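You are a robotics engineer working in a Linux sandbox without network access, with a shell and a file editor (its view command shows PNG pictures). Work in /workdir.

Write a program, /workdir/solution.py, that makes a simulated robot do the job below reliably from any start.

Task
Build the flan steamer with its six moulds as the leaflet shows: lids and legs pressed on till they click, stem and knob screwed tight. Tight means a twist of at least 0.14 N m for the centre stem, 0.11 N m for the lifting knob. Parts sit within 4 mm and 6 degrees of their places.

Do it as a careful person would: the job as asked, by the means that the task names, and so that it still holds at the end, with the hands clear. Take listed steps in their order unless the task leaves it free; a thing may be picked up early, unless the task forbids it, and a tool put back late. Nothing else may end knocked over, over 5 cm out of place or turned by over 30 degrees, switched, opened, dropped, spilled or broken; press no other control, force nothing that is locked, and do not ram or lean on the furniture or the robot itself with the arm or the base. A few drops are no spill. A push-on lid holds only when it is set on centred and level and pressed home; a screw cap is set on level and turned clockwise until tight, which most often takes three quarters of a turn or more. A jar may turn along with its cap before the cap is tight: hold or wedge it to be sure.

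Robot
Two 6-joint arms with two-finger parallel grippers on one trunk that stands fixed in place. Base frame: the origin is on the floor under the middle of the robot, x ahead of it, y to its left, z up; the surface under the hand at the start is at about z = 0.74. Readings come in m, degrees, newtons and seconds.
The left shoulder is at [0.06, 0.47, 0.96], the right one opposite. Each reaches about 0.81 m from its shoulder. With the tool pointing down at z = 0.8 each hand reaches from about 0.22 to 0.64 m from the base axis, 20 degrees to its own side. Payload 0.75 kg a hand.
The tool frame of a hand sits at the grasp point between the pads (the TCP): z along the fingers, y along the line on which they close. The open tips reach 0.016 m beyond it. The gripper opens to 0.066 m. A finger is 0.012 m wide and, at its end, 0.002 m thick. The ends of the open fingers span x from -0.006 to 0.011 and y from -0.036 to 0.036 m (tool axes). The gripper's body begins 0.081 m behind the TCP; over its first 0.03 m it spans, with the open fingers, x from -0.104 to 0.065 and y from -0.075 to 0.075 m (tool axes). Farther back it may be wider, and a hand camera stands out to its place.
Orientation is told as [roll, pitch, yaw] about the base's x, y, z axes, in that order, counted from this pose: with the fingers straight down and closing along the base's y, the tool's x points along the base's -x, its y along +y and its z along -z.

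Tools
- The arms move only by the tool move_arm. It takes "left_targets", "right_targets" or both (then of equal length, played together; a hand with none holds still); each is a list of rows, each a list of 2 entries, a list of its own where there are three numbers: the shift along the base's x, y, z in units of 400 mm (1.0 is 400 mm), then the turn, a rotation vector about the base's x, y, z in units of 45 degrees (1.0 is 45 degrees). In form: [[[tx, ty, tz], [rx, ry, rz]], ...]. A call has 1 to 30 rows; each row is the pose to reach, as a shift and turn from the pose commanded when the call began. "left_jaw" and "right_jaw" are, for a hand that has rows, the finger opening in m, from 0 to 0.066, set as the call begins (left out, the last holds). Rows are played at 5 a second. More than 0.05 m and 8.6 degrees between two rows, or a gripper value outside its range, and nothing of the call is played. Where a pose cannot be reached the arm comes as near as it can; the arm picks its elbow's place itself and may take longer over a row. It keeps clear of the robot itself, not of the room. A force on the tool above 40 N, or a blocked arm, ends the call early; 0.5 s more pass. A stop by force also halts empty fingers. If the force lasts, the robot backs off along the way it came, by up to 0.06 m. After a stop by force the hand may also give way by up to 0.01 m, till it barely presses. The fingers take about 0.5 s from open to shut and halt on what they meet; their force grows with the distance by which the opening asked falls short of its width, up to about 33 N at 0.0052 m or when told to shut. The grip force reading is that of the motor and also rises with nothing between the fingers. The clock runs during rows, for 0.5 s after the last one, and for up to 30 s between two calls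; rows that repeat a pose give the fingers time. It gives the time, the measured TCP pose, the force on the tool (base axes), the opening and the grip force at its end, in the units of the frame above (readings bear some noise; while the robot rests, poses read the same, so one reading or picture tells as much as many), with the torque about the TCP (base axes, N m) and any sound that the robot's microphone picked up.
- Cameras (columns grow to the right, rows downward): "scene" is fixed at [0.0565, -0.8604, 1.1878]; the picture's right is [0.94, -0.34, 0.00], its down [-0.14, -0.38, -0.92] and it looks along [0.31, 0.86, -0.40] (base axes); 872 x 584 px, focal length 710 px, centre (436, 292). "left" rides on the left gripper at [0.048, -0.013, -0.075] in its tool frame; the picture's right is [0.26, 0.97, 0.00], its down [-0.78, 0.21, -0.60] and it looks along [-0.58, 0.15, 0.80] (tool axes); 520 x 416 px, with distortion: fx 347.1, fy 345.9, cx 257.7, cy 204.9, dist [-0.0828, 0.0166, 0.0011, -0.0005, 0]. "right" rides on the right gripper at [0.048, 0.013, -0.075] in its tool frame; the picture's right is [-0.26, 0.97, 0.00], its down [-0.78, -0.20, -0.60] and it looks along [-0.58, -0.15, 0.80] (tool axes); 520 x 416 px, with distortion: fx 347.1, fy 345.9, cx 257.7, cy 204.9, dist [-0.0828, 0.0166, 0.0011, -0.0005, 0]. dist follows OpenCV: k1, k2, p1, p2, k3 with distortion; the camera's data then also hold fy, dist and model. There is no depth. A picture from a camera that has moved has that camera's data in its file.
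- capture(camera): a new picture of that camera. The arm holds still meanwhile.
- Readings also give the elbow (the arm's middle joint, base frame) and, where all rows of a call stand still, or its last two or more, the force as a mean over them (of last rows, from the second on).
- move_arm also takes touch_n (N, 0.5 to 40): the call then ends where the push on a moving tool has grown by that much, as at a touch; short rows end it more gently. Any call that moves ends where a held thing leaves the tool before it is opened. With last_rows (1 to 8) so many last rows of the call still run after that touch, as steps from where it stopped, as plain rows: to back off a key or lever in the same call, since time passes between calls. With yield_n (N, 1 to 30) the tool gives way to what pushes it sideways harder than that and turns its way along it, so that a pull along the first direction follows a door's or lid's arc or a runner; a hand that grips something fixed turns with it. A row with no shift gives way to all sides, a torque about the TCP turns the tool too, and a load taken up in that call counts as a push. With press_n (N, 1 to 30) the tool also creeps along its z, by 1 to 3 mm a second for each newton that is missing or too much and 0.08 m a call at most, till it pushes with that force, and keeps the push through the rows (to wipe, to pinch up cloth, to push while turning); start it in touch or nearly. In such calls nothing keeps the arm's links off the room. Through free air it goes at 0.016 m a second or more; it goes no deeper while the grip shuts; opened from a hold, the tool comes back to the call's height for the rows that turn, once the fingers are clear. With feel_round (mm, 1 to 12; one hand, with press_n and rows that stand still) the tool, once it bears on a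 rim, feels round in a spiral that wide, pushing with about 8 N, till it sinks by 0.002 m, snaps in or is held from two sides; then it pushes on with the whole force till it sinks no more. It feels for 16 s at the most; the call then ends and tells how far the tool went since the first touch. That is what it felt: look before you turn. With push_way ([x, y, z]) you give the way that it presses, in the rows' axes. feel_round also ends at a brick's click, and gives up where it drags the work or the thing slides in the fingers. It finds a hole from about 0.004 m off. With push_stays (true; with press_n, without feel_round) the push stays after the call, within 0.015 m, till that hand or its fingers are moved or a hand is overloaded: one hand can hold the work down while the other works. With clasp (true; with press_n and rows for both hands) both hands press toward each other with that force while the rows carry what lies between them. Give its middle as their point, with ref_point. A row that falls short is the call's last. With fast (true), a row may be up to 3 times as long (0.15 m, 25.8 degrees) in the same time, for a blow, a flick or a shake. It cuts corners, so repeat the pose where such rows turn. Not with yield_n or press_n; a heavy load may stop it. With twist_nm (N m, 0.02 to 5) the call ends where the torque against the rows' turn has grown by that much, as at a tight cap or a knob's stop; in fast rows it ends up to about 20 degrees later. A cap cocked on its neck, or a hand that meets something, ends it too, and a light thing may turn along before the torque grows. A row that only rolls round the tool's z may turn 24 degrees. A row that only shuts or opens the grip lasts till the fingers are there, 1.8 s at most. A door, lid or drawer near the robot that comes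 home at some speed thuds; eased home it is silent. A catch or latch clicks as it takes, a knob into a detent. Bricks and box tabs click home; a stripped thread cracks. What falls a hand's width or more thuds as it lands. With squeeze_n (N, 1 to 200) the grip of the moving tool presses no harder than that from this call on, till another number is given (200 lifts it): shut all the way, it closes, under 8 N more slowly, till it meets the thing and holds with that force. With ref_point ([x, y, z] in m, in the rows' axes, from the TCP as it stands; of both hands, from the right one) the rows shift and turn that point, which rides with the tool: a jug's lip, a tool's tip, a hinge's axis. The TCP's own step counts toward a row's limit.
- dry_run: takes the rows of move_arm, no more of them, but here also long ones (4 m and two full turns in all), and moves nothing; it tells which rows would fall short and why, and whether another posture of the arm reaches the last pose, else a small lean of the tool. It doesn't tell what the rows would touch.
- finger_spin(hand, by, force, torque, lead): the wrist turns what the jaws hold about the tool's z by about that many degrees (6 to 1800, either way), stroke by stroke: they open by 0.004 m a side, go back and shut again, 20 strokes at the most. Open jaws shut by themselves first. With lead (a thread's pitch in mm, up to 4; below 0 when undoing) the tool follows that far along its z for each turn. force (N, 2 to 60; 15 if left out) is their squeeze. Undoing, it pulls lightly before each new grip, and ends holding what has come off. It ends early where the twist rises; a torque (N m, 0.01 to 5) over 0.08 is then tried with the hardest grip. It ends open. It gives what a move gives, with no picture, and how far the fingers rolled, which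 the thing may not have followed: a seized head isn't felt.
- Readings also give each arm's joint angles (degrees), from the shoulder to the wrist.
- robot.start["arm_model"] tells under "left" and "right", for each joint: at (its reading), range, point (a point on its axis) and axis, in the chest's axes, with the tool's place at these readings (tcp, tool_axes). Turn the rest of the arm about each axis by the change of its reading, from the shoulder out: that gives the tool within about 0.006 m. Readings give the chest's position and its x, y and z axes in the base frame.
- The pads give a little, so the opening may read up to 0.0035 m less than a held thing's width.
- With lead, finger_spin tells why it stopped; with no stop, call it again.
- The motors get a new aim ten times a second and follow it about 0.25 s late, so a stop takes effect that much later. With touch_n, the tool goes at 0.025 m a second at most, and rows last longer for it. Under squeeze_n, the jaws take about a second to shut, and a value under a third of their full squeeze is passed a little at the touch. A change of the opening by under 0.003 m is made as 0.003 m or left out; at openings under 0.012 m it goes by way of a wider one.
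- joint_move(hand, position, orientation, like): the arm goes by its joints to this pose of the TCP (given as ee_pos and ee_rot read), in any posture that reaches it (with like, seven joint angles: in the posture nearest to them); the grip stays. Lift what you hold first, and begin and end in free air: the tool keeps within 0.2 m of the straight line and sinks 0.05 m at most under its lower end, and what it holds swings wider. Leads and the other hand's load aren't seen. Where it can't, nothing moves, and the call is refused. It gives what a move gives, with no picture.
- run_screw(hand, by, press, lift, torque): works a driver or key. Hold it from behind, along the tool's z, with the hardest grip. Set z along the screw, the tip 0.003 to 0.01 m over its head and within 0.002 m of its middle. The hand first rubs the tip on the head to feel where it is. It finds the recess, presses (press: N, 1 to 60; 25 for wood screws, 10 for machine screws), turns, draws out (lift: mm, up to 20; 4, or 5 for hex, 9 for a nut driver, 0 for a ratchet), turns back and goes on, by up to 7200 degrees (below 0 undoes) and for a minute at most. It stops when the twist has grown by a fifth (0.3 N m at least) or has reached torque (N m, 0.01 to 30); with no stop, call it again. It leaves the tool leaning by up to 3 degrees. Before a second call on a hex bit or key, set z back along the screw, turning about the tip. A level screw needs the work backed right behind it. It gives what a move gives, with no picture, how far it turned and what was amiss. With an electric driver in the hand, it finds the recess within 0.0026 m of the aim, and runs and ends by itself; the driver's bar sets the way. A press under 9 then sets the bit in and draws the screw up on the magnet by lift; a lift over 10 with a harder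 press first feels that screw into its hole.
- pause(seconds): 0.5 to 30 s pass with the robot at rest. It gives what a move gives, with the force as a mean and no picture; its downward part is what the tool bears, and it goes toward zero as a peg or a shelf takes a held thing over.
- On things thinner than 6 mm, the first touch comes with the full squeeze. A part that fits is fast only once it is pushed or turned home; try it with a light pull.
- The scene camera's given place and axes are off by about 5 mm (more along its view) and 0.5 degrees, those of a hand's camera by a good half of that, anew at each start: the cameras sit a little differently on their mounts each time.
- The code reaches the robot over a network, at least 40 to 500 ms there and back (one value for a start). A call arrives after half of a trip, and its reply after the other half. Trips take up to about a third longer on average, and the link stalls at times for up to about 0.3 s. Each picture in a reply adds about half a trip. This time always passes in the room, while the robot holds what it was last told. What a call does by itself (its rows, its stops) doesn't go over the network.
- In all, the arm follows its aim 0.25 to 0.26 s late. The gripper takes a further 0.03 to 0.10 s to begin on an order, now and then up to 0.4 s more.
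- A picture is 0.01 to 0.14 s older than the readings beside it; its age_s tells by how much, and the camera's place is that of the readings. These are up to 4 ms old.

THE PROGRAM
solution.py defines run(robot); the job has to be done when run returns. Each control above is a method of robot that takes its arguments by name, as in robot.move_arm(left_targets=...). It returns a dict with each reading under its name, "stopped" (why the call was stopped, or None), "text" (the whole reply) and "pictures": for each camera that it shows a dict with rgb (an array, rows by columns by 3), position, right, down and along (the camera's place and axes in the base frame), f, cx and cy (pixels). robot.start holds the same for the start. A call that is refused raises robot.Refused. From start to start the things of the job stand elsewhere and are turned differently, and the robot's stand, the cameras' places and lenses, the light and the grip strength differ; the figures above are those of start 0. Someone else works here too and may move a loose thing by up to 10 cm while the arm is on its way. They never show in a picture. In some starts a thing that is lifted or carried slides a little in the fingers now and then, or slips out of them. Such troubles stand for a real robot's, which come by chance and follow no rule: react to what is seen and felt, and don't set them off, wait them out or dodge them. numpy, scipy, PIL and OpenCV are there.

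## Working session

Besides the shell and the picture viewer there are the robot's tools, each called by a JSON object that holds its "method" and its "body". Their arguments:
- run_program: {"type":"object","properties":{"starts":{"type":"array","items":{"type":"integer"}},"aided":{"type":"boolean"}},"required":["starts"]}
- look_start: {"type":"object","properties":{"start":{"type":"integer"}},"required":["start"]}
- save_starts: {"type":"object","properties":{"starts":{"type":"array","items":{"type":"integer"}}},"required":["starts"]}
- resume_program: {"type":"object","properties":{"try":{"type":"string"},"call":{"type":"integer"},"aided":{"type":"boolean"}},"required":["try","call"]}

Start 0 reads:
t: 0.0
left_ee_pos: [0.2717, 0.1024, 1.0628]
left_ee_rot: [0.7, 0.4, -0.1]
left_force: [0.8, 0.4, -0.2]
left_moment: [-0.02, -0.04, 0.01]
left_grip_width: 0.066
left_gripper_force: 0.0
left_joint angles: [60.1, 13.5, 0.0, 71.8, 0.0, 95.5, 59.9]
left_elbow: [0.1239, 0.3591, 1.238]
right_ee_pos: [0.3166, -0.158, 1.0827]
right_ee_rot: [-0.5, 0.5, 0.0]
right_force: [0.1, -0.7, -0.4]
right_moment: [0.03, -0.01, 0.02]
right_grip_width: 0.066
right_gripper_force: 0.1
right_joint angles: [50.5, 9.6, 0.0, 73.4, 0.1, 97.7, 50.5]
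right_elbow: [0.129, -0.3861, 1.2459]
chest position: [0.0001, 0.0, 0.9599]
chest axes: [[1.0, -0.0004, 0.0], [0.0004, 1.0, 0.0], [0.0, 0.0, 1.0]]
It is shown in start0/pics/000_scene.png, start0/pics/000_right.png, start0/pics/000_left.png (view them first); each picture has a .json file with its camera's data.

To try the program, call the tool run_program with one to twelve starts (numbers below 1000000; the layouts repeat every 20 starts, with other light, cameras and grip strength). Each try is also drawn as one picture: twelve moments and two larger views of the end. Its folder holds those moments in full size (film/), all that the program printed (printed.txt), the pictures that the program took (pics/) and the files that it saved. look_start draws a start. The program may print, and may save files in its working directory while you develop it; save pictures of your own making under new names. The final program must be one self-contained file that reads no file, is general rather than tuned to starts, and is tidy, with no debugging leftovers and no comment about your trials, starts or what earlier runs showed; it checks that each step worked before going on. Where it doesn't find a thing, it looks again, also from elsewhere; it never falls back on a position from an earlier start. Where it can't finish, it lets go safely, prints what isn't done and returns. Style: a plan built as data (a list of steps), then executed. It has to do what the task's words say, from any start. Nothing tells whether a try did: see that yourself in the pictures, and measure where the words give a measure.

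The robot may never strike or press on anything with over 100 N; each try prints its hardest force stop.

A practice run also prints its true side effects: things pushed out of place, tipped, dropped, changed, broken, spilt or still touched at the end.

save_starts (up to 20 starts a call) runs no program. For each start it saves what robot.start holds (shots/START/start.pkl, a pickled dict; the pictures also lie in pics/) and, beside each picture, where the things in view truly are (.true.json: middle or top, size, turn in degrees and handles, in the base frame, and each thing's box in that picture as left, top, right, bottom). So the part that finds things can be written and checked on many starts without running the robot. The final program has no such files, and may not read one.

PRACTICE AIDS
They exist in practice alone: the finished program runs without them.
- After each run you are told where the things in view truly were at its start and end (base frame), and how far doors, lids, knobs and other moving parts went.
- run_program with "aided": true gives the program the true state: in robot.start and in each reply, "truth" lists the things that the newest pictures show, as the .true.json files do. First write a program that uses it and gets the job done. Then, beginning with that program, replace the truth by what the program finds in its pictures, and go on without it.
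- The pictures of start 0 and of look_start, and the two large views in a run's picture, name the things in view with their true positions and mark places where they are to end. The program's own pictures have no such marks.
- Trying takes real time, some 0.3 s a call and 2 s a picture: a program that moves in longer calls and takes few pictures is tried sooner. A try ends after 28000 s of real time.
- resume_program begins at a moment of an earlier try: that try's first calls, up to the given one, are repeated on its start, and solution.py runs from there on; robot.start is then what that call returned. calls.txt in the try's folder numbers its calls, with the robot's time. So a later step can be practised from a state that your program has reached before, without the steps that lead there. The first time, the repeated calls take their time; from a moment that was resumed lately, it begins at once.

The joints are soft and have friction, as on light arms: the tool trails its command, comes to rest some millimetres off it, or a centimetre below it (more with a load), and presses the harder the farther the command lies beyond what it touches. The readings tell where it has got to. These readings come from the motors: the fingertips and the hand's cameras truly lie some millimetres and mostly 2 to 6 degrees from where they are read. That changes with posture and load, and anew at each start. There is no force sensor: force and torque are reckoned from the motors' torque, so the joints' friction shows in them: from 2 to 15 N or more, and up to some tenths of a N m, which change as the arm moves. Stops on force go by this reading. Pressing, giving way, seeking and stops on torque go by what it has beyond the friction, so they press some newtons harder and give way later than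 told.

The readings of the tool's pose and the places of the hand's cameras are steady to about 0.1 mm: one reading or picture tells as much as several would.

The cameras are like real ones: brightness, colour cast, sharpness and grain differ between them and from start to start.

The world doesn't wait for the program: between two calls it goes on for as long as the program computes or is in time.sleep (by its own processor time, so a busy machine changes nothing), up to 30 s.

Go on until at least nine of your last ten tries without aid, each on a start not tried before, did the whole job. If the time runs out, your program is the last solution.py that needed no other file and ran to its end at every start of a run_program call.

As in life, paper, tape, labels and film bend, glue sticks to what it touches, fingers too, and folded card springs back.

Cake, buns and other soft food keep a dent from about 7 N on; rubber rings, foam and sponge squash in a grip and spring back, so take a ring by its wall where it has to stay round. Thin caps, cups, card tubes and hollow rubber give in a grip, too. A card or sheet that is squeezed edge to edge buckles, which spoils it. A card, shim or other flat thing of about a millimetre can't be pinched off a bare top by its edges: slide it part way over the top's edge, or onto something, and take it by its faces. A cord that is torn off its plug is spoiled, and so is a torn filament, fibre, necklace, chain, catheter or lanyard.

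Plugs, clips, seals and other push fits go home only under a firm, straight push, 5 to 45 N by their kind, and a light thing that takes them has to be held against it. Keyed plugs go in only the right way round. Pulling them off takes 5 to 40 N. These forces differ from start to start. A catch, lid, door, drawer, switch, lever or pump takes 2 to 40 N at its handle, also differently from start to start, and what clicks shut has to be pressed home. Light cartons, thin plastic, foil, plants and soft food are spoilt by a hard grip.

```bash
cd /workdir; ls -laR . | head -50; for f in start0/pics/*.json; do echo $f; cat $f; echo; done; nproc; free -g; python3 -V
```

```text
.:
total 16
drwxr-xr-x  4 agent agent 4096 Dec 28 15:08 .
drwxr-xr-x 22 root  root  4096 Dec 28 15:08 ..
drwxr-xr-x  2 agent agent 4096 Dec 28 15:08 pics
drwxr-xr-x  3 agent agent 4096 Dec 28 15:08 start0

./pics:
total 8
drwxr-xr-x 2 agent agent 4096 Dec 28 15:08 .
drwxr-xr-x 4 agent agent 4096 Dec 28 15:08 ..

./start0:
total 12
drwxr-xr-x 3 agent agent 4096 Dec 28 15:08 .
drwxr-xr-x 4 agent agent 4096 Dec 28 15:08 ..
drwxr-xr-x 2 agent agent 4096 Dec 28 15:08 pics

./start0/pics:
total 1348
drwxr-xr-x 2 agent agent   4096 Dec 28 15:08 .
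drwxr-xr-x 3 agent agent   4096 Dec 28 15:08 ..
-rw-r--r-- 1 agent agent    274 Jan  1  1970 000_left.json
-rw-r--r-- 1 agent agent 308496 Jan  1  1970 000_left.png
-rw-r--r-- 1 agent agent    279 Jan  1  1970 000_right.json
-rw-r--r-- 1 agent agent 320686 Jan  1  1970 000_right.png
-rw-r--r-- 1 agent agent    198 Jan  1  1970 000_scene.json
-rw-r--r-- 1 agent agent 722764 Jan  1  1970 000_scene.png
start0/pics/000_left.json
{"position": [0.2244, 0.0893, 1.1367], "right": [-0.254, 0.9671, 0.0125], "down": [0.7785, 0.1967, 0.596], "along": [0.574, 0.1611, -0.8029], "f": 347.1, "cx": 257.7, "cy": 204.9, "fy": 345.9, "dist": [-0.0828, 0.0166, 0.0011, -0.0005, 0], "model": "radial", "age_s": 0.039}
start0/pics/000_right.json
{"position": [0.2685, -0.1447, 1.1579], "right": [0.2556, 0.9667, -0.0101], "down": [0.779, -0.1998, 0.5944], "along": [0.5726, -0.1598, -0.8041], "f": 347.1, "cx": 257.7, "cy": 204.9, "fy": 345.9, "dist": [-0.0828, 0.0166, 0.0011, -0.0005, 0], "model": "radial", "age_s": 0.032}
start0/pics/000_scene.json
{"position": [0.0565, -0.8604, 1.1878], "right": [0.9401, -0.3409, 0.0], "down": [-0.1372, -0.3785, -0.9154], "along": [0.312, 0.8606, -0.4026], "f": 709.9, "cx": 436.0, "cy": 292.0, "age_s": 0.079}
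2
               total        used        free      shared  buff/cache   available
Mem:               3           0           3           0           0           3
Swap:              0           0           0
Python 3.13.15
```

View /workdir/start0/pics/000_scene.png

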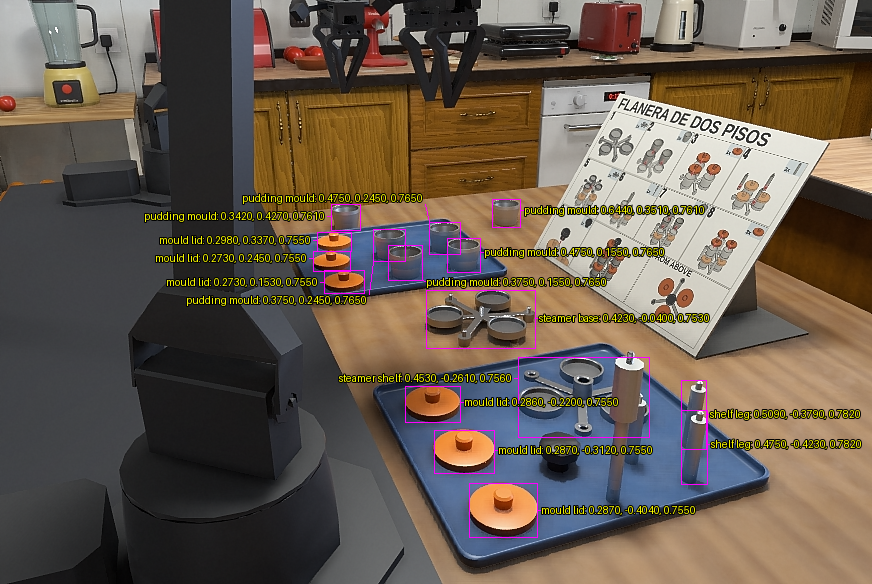

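View /workdir/start0/pics/000_right.png

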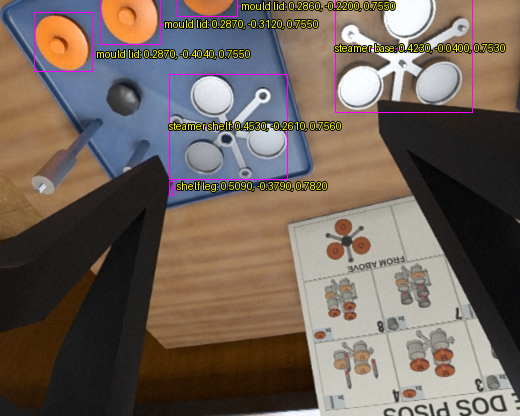

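View /workdir/start0/pics/000_left.png

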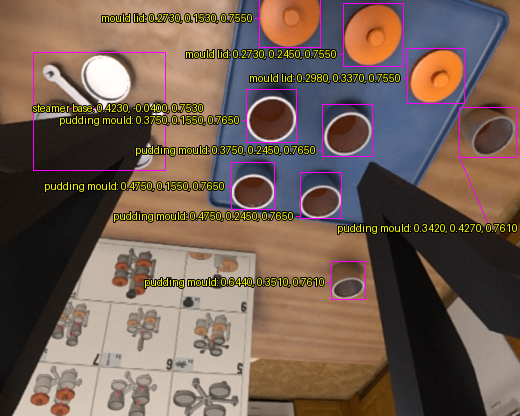

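{"method": "save_starts", "body": {"starts": [0,1,2,3,4,5,6,7,8,9,10,11,12,13,14,15,16,17,18,19]}}

```text
shots/0: start.pkl, pics/000_scene.true.json, pics/000_right.true.json, pics/000_left.true.json
shots/1: start.pkl, pics/000_scene.true.json, pics/000_right.true.json, pics/000_left.true.json
shots/2: start.pkl, pics/000_scene.true.json, pics/000_right.true.json, pics/000_left.true.json
shots/3: start.pkl, pics/000_scene.true.json, pics/000_right.true.json, pics/000_left.true.json
shots/4: start.pkl, pics/000_scene.true.json, pics/000_right.true.json, pics/000_left.true.json
shots/5: start.pkl, pics/000_scene.true.json, pics/000_right.true.json, pics/000_left.true.json
shots/6: start.pkl, pics/000_scene.true.json, pics/000_right.true.json, pics/000_left.true.json
shots/7: start.pkl, pics/000_scene.true.json, pics/000_right.true.json, pics/000_left.true.json
shots/8: start.pkl, pics/000_scene.true.json, pics/000_right.true.json, pics/000_left.true.json
shots/9: start.pkl, pics/000_scene.true.json, pics/000_right.true.json, pics/000_left.true.json
shots/10: start.pkl, pics/000_scene.true.json, pics/000_right.true.json, pics/000_left.true.json
shots/11: start.pkl, pics/000_scene.true.json, pics/000_right.true.json, pics/000_left.true.json
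shots/12: start.pkl, pics/000_scene.true.json, pics/000_right.true.json, pics/000_left.true.json
shots/13: start.pkl, pics/000_scene.true.json, pics/000_right.true.json, pics/000_left.true.json
shots/14: start.pkl, pics/000_scene.true.json, pics/000_right.true.json, pics/000_left.true.json
shots/15: start.pkl, pics/000_scene.true.json, pics/000_right.true.json, pics/000_left.true.json
shots/16: start.pkl, pics/000_scene.true.json, pics/000_right.true.json, pics/000_left.true.json
shots/17: start.pkl, pics/000_scene.true.json, pics/000_right.true.json, pics/000_left.true.json
shots/18: start.pkl, pics/000_scene.true.json, pics/000_right.true.json, pics/000_left.true.json
shots/19: start.pkl, pics/000_scene.true.json, pics/000_right.true.json, pics/000_left.true.json
```

```bash
cd /workdir; ls -la shots/0 shots/0/pics; for f in shots/0/pics/*.true.json; do echo $f; cat $f; echo; done; python3 -c "
import pickle
d=pickle.load(open('shots/0/start.pkl','rb'))
for k,v in d.items():
    if k=='pictures':
        for c,p in v.items(): print(c,{a:(b if a!='rgb' else b.shape) for a,b in p.items()})
    else: print(k,repr(v))
"; pip list 2>/dev/null; which gcc g++ cc
```

```text
shots/0:
total 2780
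drwxr-xr-x  3 agent agent    4096 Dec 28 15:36 .
drwxr-xr-x 22 agent agent    4096 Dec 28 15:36 ..
drwxr-xr-x  2 agent agent    4096 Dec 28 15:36 pics
-rw-r--r--  1 agent agent 2830479 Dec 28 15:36 start.pkl

shots/0/pics:
total 1356
drwxr-xr-x 2 agent agent   4096 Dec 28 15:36 .
drwxr-xr-x 3 agent agent   4096 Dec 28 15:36 ..
-rw-r--r-- 1 agent agent    274 Jan  1  1970 000_left.json
-rw-r--r-- 1 agent agent 301677 Jan  1  1970 000_left.png
-rw-r--r-- 1 agent agent   2613 Jan  1  1970 000_left.true.json
-rw-r--r-- 1 agent agent    279 Jan  1  1970 000_right.json
-rw-r--r-- 1 agent agent 324465 Jan  1  1970 000_right.png
-rw-r--r-- 1 agent agent   2498 Jan  1  1970 000_right.true.json
-rw-r--r-- 1 agent agent    198 Jan  1  1970 000_scene.json
-rw-r--r-- 1 agent agent 723649 Jan  1  1970 000_scene.png
-rw-r--r-- 1 agent agent   2795 Jan  1  1970 000_scene.true.json
shots/0/pics/000_left.true.json
{"time_s": 0.0, "things": [{"name": "steamer base", "centre": [0.423, -0.04, 0.753], "size": [0.142, 0.155, 0.027], "yaw": -102.0, "tilt": 0, "foot_top_z": [0.74, 0.767], "box": [33, 52, 165, 170]}, {"name": "pudding mould", "centre": [0.644, 0.351, 0.761], "size": [0.054, 0.054, 0.042], "yaw": 42.0, "tilt": 0, "foot_top_z": [0.74, 0.782], "box": [331, 261, 365, 299]}, {"name": "pudding mould", "centre": [0.475, 0.245, 0.765], "size": [0.054, 0.054, 0.042], "yaw": -90.0, "tilt": 0, "foot_top_z": [0.744, 0.786], "box": [300, 172, 341, 218]}, {"name": "pudding mould", "centre": [0.475, 0.155, 0.765], "size": [0.054, 0.054, 0.042], "yaw": -90.0, "tilt": 0, "foot_top_z": [0.744, 0.786], "box": [231, 162, 274, 209]}, {"name": "pudding mould", "centre": [0.342, 0.427, 0.761], "size": [0.054, 0.054, 0.042], "yaw": 44.0, "tilt": 0, "foot_top_z": [0.74, 0.782], "box": [459, 107, 516, 157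]}, {"name": "pudding mould", "centre": [0.375, 0.245, 0.765], "size": [0.054, 0.054, 0.042], "yaw": -90.0, "tilt": 0, "foot_top_z": [0.744, 0.786], "box": [322, 104, 372, 156]}, {"name": "pudding mould", "centre": [0.375, 0.155, 0.765], "size": [0.054, 0.054, 0.042], "yaw": -90.0, "tilt": 0, "foot_top_z": [0.744, 0.786], "box": [246, 89, 296, 142]}, {"name": "steamer shelf", "centre": [0.453, -0.261, 0.756], "size": [0.142, 0.155, 0.024], "yaw": -90.0, "tilt": 0, "foot_top_z": [0.744, 0.768]}, {"name": "mould lid", "centre": [0.298, 0.337, 0.755], "size": [0.061, 0.061, 0.022], "yaw": -13.0, "tilt": 0, "foot_top_z": [0.744, 0.766], "box": [407, 48, 464, 103]}, {"name": "mould lid", "centre": [0.273, 0.245, 0.755], "size": [0.061, 0.061, 0.022], "yaw": -90.0, "tilt": 0, "foot_top_z": [0.744, 0.766], "box": [343, 3, 403, 66]}, {"name": "mould lid", "centre": [0.273, 0.153, 0.755], "size": [0.061, 0.061, 0.022], "yaw": -90.0, "tilt": 0, "foot_top_z": [0.744, 0.766], "box": [259, -15, 320, 47]}, {"name": "mould lid", "centre": [0.286, -0.22, 0.755], "size": [0.061, 0.061, 0.022], "yaw": -90.0, "tilt": 0, "foot_top_z": [0.744, 0.766]}, {"name": "mould lid", "centre": [0.287, -0.312, 0.755], "size": [0.061, 0.061, 0.022], "yaw": -90.0, "tilt": 0, "foot_top_z": [0.744, 0.766]}, {"name": "mould lid", "centre": [0.287, -0.404, 0.755], "size": [0.061, 0.061, 0.022], "yaw": -90.0, "tilt": 0, "foot_top_z": [0.744, 0.766]}, {"name": "shelf leg", "centre": [0.509, -0.379, 0.782], "size": [0.014, 0.014, 0.077], "yaw": -90.0, "tilt": 0, "foot_top_z": [0.744, 0.821]}, {"name": "shelf leg", "centre": [0.475, -0.423, 0.782], "size": [0.014, 0.014, 0.077], "yaw": -90.0, "tilt": 0, "foot_top_z": [0.744, 0.821]}]}
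shots/0/pics/000_right.true.json
{"time_s": 0.0, "things": [{"name": "steamer base", "centre": [0.423, -0.04, 0.753], "size": [0.142, 0.155, 0.027], "yaw": -102.0, "tilt": 0, "foot_top_z": [0.74, 0.767], "box": [335, -14, 472, 112]}, {"name": "pudding mould", "centre": [0.644, 0.351, 0.761], "size": [0.054, 0.054, 0.042], "yaw": 42.0, "tilt": 0, "foot_top_z": [0.74, 0.782]}, {"name": "pudding mould", "centre": [0.475, 0.245, 0.765], "size": [0.054, 0.054, 0.042], "yaw": -90.0, "tilt": 0, "foot_top_z": [0.744, 0.786]}, {"name": "pudding mould", "centre": [0.475, 0.155, 0.765], "size": [0.054, 0.054, 0.042], "yaw": -90.0, "tilt": 0, "foot_top_z": [0.744, 0.786]}, {"name": "pudding mould", "centre": [0.342, 0.427, 0.761], "size": [0.054, 0.054, 0.042], "yaw": 44.0, "tilt": 0, "foot_top_z": [0.74, 0.782]}, {"name": "pudding mould", "centre": [0.375, 0.245, 0.765], "size": [0.054, 0.054, 0.042], "yaw": -90.0, "tilt": 0, "foot_top_z": [0.744, 0.786]}, {"name": "pudding mould", "centre": [0.375, 0.155, 0.765], "size": [0.054, 0.054, 0.042], "yaw": -90.0, "tilt": 0, "foot_top_z": [0.744, 0.786]}, {"name": "steamer shelf", "centre": [0.453, -0.261, 0.756], "size": [0.142, 0.155, 0.024], "yaw": -90.0, "tilt": 0, "foot_top_z": [0.744, 0.768], "box": [169, 74, 287, 179]}, {"name": "mould lid", "centre": [0.298, 0.337, 0.755], "size": [0.061, 0.061, 0.022], "yaw": -13.0, "tilt": 0, "foot_top_z": [0.744, 0.766]}, {"name": "mould lid", "centre": [0.273, 0.245, 0.755], "size": [0.061, 0.061, 0.022], "yaw": -90.0, "tilt": 0, "foot_top_z": [0.744, 0.766]}, {"name": "mould lid", "centre": [0.273, 0.153, 0.755], "size": [0.061, 0.061, 0.022], "yaw": -90.0, "tilt": 0, "foot_top_z": [0.744, 0.766]}, {"name": "mould lid", "centre": [0.286, -0.22, 0.755], "size": [0.061, 0.061, 0.022], "yaw": -90.0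, "tilt": 0, "foot_top_z": [0.744, 0.766], "box": [177, -15, 237, 16]}, {"name": "mould lid", "centre": [0.287, -0.312, 0.755], "size": [0.061, 0.061, 0.022], "yaw": -90.0, "tilt": 0, "foot_top_z": [0.744, 0.766], "box": [100, -14, 160, 44]}, {"name": "mould lid", "centre": [0.287, -0.404, 0.755], "size": [0.061, 0.061, 0.022], "yaw": -90.0, "tilt": 0, "foot_top_z": [0.744, 0.766], "box": [34, 12, 92, 71]}, {"name": "shelf leg", "centre": [0.509, -0.379, 0.782], "size": [0.014, 0.014, 0.077], "yaw": -90.0, "tilt": 0, "foot_top_z": [0.744, 0.821], "box": [169, 181, 173, 195]}, {"name": "shelf leg", "centre": [0.475, -0.423, 0.782], "size": [0.014, 0.014, 0.077], "yaw": -90.0, "tilt": 0, "foot_top_z": [0.744, 0.821]}]}
shots/0/pics/000_scene.true.json
{"time_s": 0.0, "things": [{"name": "steamer base", "centre": [0.423, -0.04, 0.753], "size": [0.142, 0.155, 0.027], "yaw": -102.0, "tilt": 0, "foot_top_z": [0.74, 0.767], "box": [426, 290, 535, 348]}, {"name": "pudding mould", "centre": [0.644, 0.351, 0.761], "size": [0.054, 0.054, 0.042], "yaw": 42.0, "tilt": 0, "foot_top_z": [0.74, 0.782], "box": [492, 199, 520, 227]}, {"name": "pudding mould", "centre": [0.475, 0.245, 0.765], "size": [0.054, 0.054, 0.042], "yaw": -90.0, "tilt": 0, "foot_top_z": [0.744, 0.786], "box": [429, 222, 460, 254]}, {"name": "pudding mould", "centre": [0.475, 0.155, 0.765], "size": [0.054, 0.054, 0.042], "yaw": -90.0, "tilt": 0, "foot_top_z": [0.744, 0.786], "box": [447, 238, 480, 272]}, {"name": "pudding mould", "centre": [0.342, 0.427, 0.761], "size": [0.054, 0.054, 0.042], "yaw": 44.0, "tilt": 0, "foot_top_z": [0.74, 0.782], "box": [331, 204, 360, 230]}, {"name": "pudding mould", "centre": [0.375, 0.245, 0.765], "size": [0.054, 0.054, 0.042], "yaw": -90.0, "tilt": 0, "foot_top_z": [0.744, 0.786],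 "box": [373, 229, 405, 261]}, {"name": "pudding mould", "centre": [0.375, 0.155, 0.765], "size": [0.054, 0.054, 0.042], "yaw": -90.0, "tilt": 0, "foot_top_z": [0.744, 0.786], "box": [388, 245, 422, 280]}, {"name": "steamer shelf", "centre": [0.453, -0.261, 0.756], "size": [0.142, 0.155, 0.024], "yaw": -90.0, "tilt": 0, "foot_top_z": [0.744, 0.768], "box": [518, 357, 649, 437]}, {"name": "mould lid", "centre": [0.298, 0.337, 0.755], "size": [0.061, 0.061, 0.022], "yaw": -13.0, "tilt": 0, "foot_top_z": [0.744, 0.766], "box": [317, 232, 351, 251]}, {"name": "mould lid", "centre": [0.273, 0.245, 0.755], "size": [0.061, 0.061, 0.022], "yaw": -90.0, "tilt": 0, "foot_top_z": [0.744, 0.766], "box": [313, 251, 350, 271]}, {"name": "mould lid", "centre": [0.273, 0.153, 0.755], "size": [0.061, 0.061, 0.022], "yaw": -90.0, "tilt": 0, "foot_top_z": [0.744, 0.766], "box": [324, 270, 364, 293]}, {"name": "mould lid", "centre": [0.286, -0.22, 0.755], "size": [0.061, 0.061, 0.022], "yaw": -90.0, "tilt": 0, "foot_top_z": [0.744, 0.766], "box": [405, 386, 460, 422]}, {"name": "mould lid", "centre": [0.287, -0.312, 0.755], "size": [0.061, 0.061, 0.022], "yaw": -90.0, "tilt": 0, "foot_top_z": [0.744, 0.766], "box": [434, 430, 494, 473]}, {"name": "mould lid", "centre": [0.287, -0.404, 0.755], "size": [0.061, 0.061, 0.022], "yaw": -90.0, "tilt": 0, "foot_top_z": [0.744, 0.766], "box": [469, 483, 537, 537]}, {"name": "shelf leg", "centre": [0.509, -0.379, 0.782], "size": [0.014, 0.014, 0.077], "yaw": -90.0, "tilt": 0, "foot_top_z": [0.744, 0.821], "box": [681, 380, 706, 449]}, {"name": "shelf leg", "centre": [0.475, -0.423, 0.782], "size": [0.014, 0.014, 0.077], "yaw": -90.0, "tilt": 0, "foot_top_z": [0.744, 0.821], "box": [681, 410, 707, 484]}]}
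stopped None
text 't: 0.0\nleft_ee_pos: [0.2717, 0.1024, 1.0628]\nleft_ee_rot: [0.7, 0.4, -0.1]\nleft_force: [0.8, 0.4, -0.2]\nleft_moment: [-0.02, -0.04, 0.01]\nleft_grip_width: 0.066\nleft_gripper_force: 0.0\nleft_joint angles: [60.1, 13.5, 0.0, 71.8, 0.0, 95.5, 59.9]\nleft_elbow: [0.1239, 0.3591, 1.238]\nright_ee_pos: [0.3166, -0.158, 1.0827]\nright_ee_rot: [-0.5, 0.5, 0.0]\nright_force: [0.1, -0.7, -0.4]\nright_moment: [0.03, -0.01, 0.02]\nright_grip_width: 0.066\nright_gripper_force: 0.1\nright_joint angles: [50.5, 9.6, 0.0, 73.4, 0.1, 97.7, 50.5]\nright_elbow: [0.129, -0.3861, 1.2459]\nchest position: [0.0001, 0.0, 0.9599]\nchest axes: [[1.0, -0.0004, 0.0], [0.0004, 1.0, 0.0], [0.0, 0.0, 1.0]]'
t 0.0
left_ee_pos [0.2717, 0.1024, 1.0628]
left_ee_rot [0.7, 0.4, -0.1]
left_force [0.8, 0.4, -0.2]
left_moment [-0.02, -0.04, 0.01]
left_grip_width 0.066
left_gripper_force 0.0
left_joint angles [60.1, 13.5, 0.0, 71.8, 0.0, 95.5, 59.9]
left_elbow [0.1239, 0.3591, 1.238]
right_ee_pos [0.3166, -0.158, 1.0827]
right_ee_rot [-0.5, 0.5, 0.0]
right_force [0.1, -0.7, -0.4]
right_moment [0.03, -0.01, 0.02]
right_grip_width 0.066
right_gripper_force 0.1
right_joint angles [50.5, 9.6, 0.0, 73.4, 0.1, 97.7, 50.5]
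right_elbow [0.129, -0.3861, 1.2459]
chest position [0.0001, 0.0, 0.9599]
chest axes [[1.0, -0.0004, 0.0], [0.0004, 1.0, 0.0], [0.0, 0.0, 1.0]]
scene {'position': array([ 0.0565, -0.8604,  1.1878]), 'right': array([ 0.9401, -0.3409,  0.    ]), 'down': array([-0.1372, -0.3785, -0.9154]), 'along': array([ 0.312 ,  0.8606, -0.4026]), 'f': 709.9, 'cx': 436.0, 'cy': 292.0, 'age_s': 0.079, 'rgb': (584, 872, 3)}
right {'position': array([ 0.2685, -0.1447,  1.1579]), 'right': array([ 0.2556,  0.9667, -0.0101]), 'down': array([ 0.779 , -0.1998,  0.5944]), 'along': array([ 0.5726, -0.1598, -0.8041]), 'f': 347.1, 'cx': 257.7, 'cy': 204.9, 'fy': 345.9, 'dist': array([-0.0828,  0.0166,  0.0011, -0.0005,  0.    ]), 'model': 'radial', 'age_s': 0.032, 'rgb': (416, 520, 3)}
left {'position': array([0.2244, 0.0893, 1.1367]), 'right': array([-0.254 ,  0.9671,  0.0125]), 'down': array([0.7785, 0.1967, 0.596 ]), 'along': array([ 0.574 ,  0.1611, -0.8029]), 'f': 347.1, 'cx': 257.7, 'cy': 204.9, 'fy': 345.9, 'dist': array([-0.0828,  0.0166,  0.0011, -0.0005,  0.    ]), 'model': 'radial', 'age_s': 0.039, 'rgb': (416, 520, 3)}
arm_model {'left': {'at': [60.07, 13.48, 0.01, 71.8, 0.03, 95.5, 59.92], 'range': [[-175.0, 175.0], [-104.0, 70.0], [0.0, 0.0], [2.0, 178.0], [-175.0, 175.0], [-105.0, 126.0], [-175.0, 175.0]], 'point': [[0.06, 0.47, -0.048], [0.06, 0.47, 0.0], [0.06, 0.47, 0.0], [0.1238, 0.3592, 0.2778], [0.2232, 0.1864, 0.2943], [0.273, 0.1001, 0.3025], [0.2722, 0.1013, 0.1978]], 'axis': [[0.0, 0.0, -1.0], [0.8667, 0.4989, 0.0], [0.0, 0.0, 0.0], [0.8667, 0.4989, 0.0], [-0.4972, 0.8637, -0.0823], [0.8667, 0.4989, -0.0006], [0.0072, -0.0115, 0.9999]], 'slides': [False, False, False, False, False, False, False], 'tcp': [0.2716, 0.1024, 0.1028], 'tool_axes': [[-1.0, 0.0018, 0.0065], [0.0019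, 0.9999, 0.0115], [-0.0065, 0.0115, -0.9999]]}, 'right': {'at': [50.54, 9.62, 0.0, 73.39, 0.05, 97.73, 50.46], 'range': [[-175.0, 175.0], [-104.0, 70.0], [0.0, 0.0], [2.0, 178.0], [-175.0, 175.0], [-105.0, 126.0], [-175.0, 175.0]], 'point': [[0.06, -0.47, -0.0481], [0.06, -0.47, 0.0], [0.06, -0.47, 0.0], [0.1292, -0.386, 0.2858], [0.2553, -0.2327, 0.3102], [0.3184, -0.1561, 0.3223], [0.3175, -0.157, 0.2176]], 'axis': [[0.0, 0.0, 1.0], [-0.7721, 0.6356, 0.0], [0.0, 0.0, 0.0], [-0.7721, 0.6356, 0.0], [0.6308, 0.7663, 0.1217], [-0.7721, 0.6355, 0.0009], [-0.0089, -0.0094, -0.9999]], 'slides': [False, False, False, False, False, False, False], 'tcp': [0.3167, -0.1579, 0.1226], 'tool_axes': [[-1.0, -0.0007, 0.0081], [-0.0008, 1.0, -0.0094], [-0.0081, -0.0094, -0.9999]]}}which: no gcc in (/usr/local/sbin:/usr/local/bin:/usr/sbin:/usr/bin:/sbin:/bin)
which: no g++ in (/usr/local/sbin:/usr/local/bin:/usr/sbin:/usr/bin:/sbin:/bin)
which: no cc in (/usr/local/sbin:/usr/local/bin:/usr/sbin:/usr/bin:/sbin:/bin)
```

{"method": "look_start", "body": {"start": 1}}

```text
t: 0.0
left_ee_pos: [0.3253, 0.1412, 1.0345]
left_ee_rot: [0.6, 0.4, -0.1]
left_force: [0.3, -0.6, 0.0]
left_moment: [-0.01, -0.02, -0.01]
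left_grip_width: 0.066
left_gripper_force: 0.0
left_joint angles: [51.1, 12.9, 0.0, 78.1, -0.1, 89.8, 51.0]
left_elbow: [0.1388, 0.373, 1.2391]
right_ee_pos: [0.3303, -0.1278, 1.0048]
right_ee_rot: [-0.6, 0.4, 0.0]
right_force: [-0.5, 0.0, 0.5]
right_moment: [-0.02, 0.01, -0.01]
right_grip_width: 0.066
right_gripper_force: 0.0
right_joint angles: [51.7, 16.0, 0.0, 79.2, 0.0, 85.5, 51.6]
right_elbow: [0.147, -0.36, 1.232]
chest position: [0.0002, 0.0001, 0.96]
chest axes: [[1.0, -0.0004, 0.0], [0.0004, 1.0, 0.0], [0.0, 0.0, 1.0]]
pictures: runs/002_start1/pics/000_scene.png, runs/002_start1/pics/000_right.png, runs/002_start1/pics/000_left.png
```

```bash
cd /workdir; python3 -c "
import cv2, numpy, scipy, PIL; print(cv2.__version__, numpy.__version__, scipy.__version__, PIL.__version__)
import pkgutil; print([m.name for m in pkgutil.iter_modules() if 'site-packages' in str(m.module_finder)])
"
mkdir -p tmp; python3 -c "
import cv2, numpy as np
for k in range(0,20,4):
    ims=[cv2.imread(f'shots/{i}/pics/000_scene.png') for i in range(k,k+4)]
    cv2.imwrite(f'tmp/sc{k}.png',np.vstack([np.hstack(ims[:2]),np.hstack(ims[2:])]))
im=cv2.imread('shots/0/pics/000_scene.png')
cv2.imwrite('tmp/leaf0.png',cv2.resize(im[80:370,520:840],None,fx=4,fy=4,interpolation=cv2.INTER_CUBIC))
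"
```

```text
4.12.0 2.3.5 1.16.1 12.3.0
['OpenGL', 'PIL', 'absl', 'etils', 'fsspec', 'glfw', 'importlib_resources', 'mujoco', 'numpy', 'scipy', 'typing_extensions', 'zipp']
```

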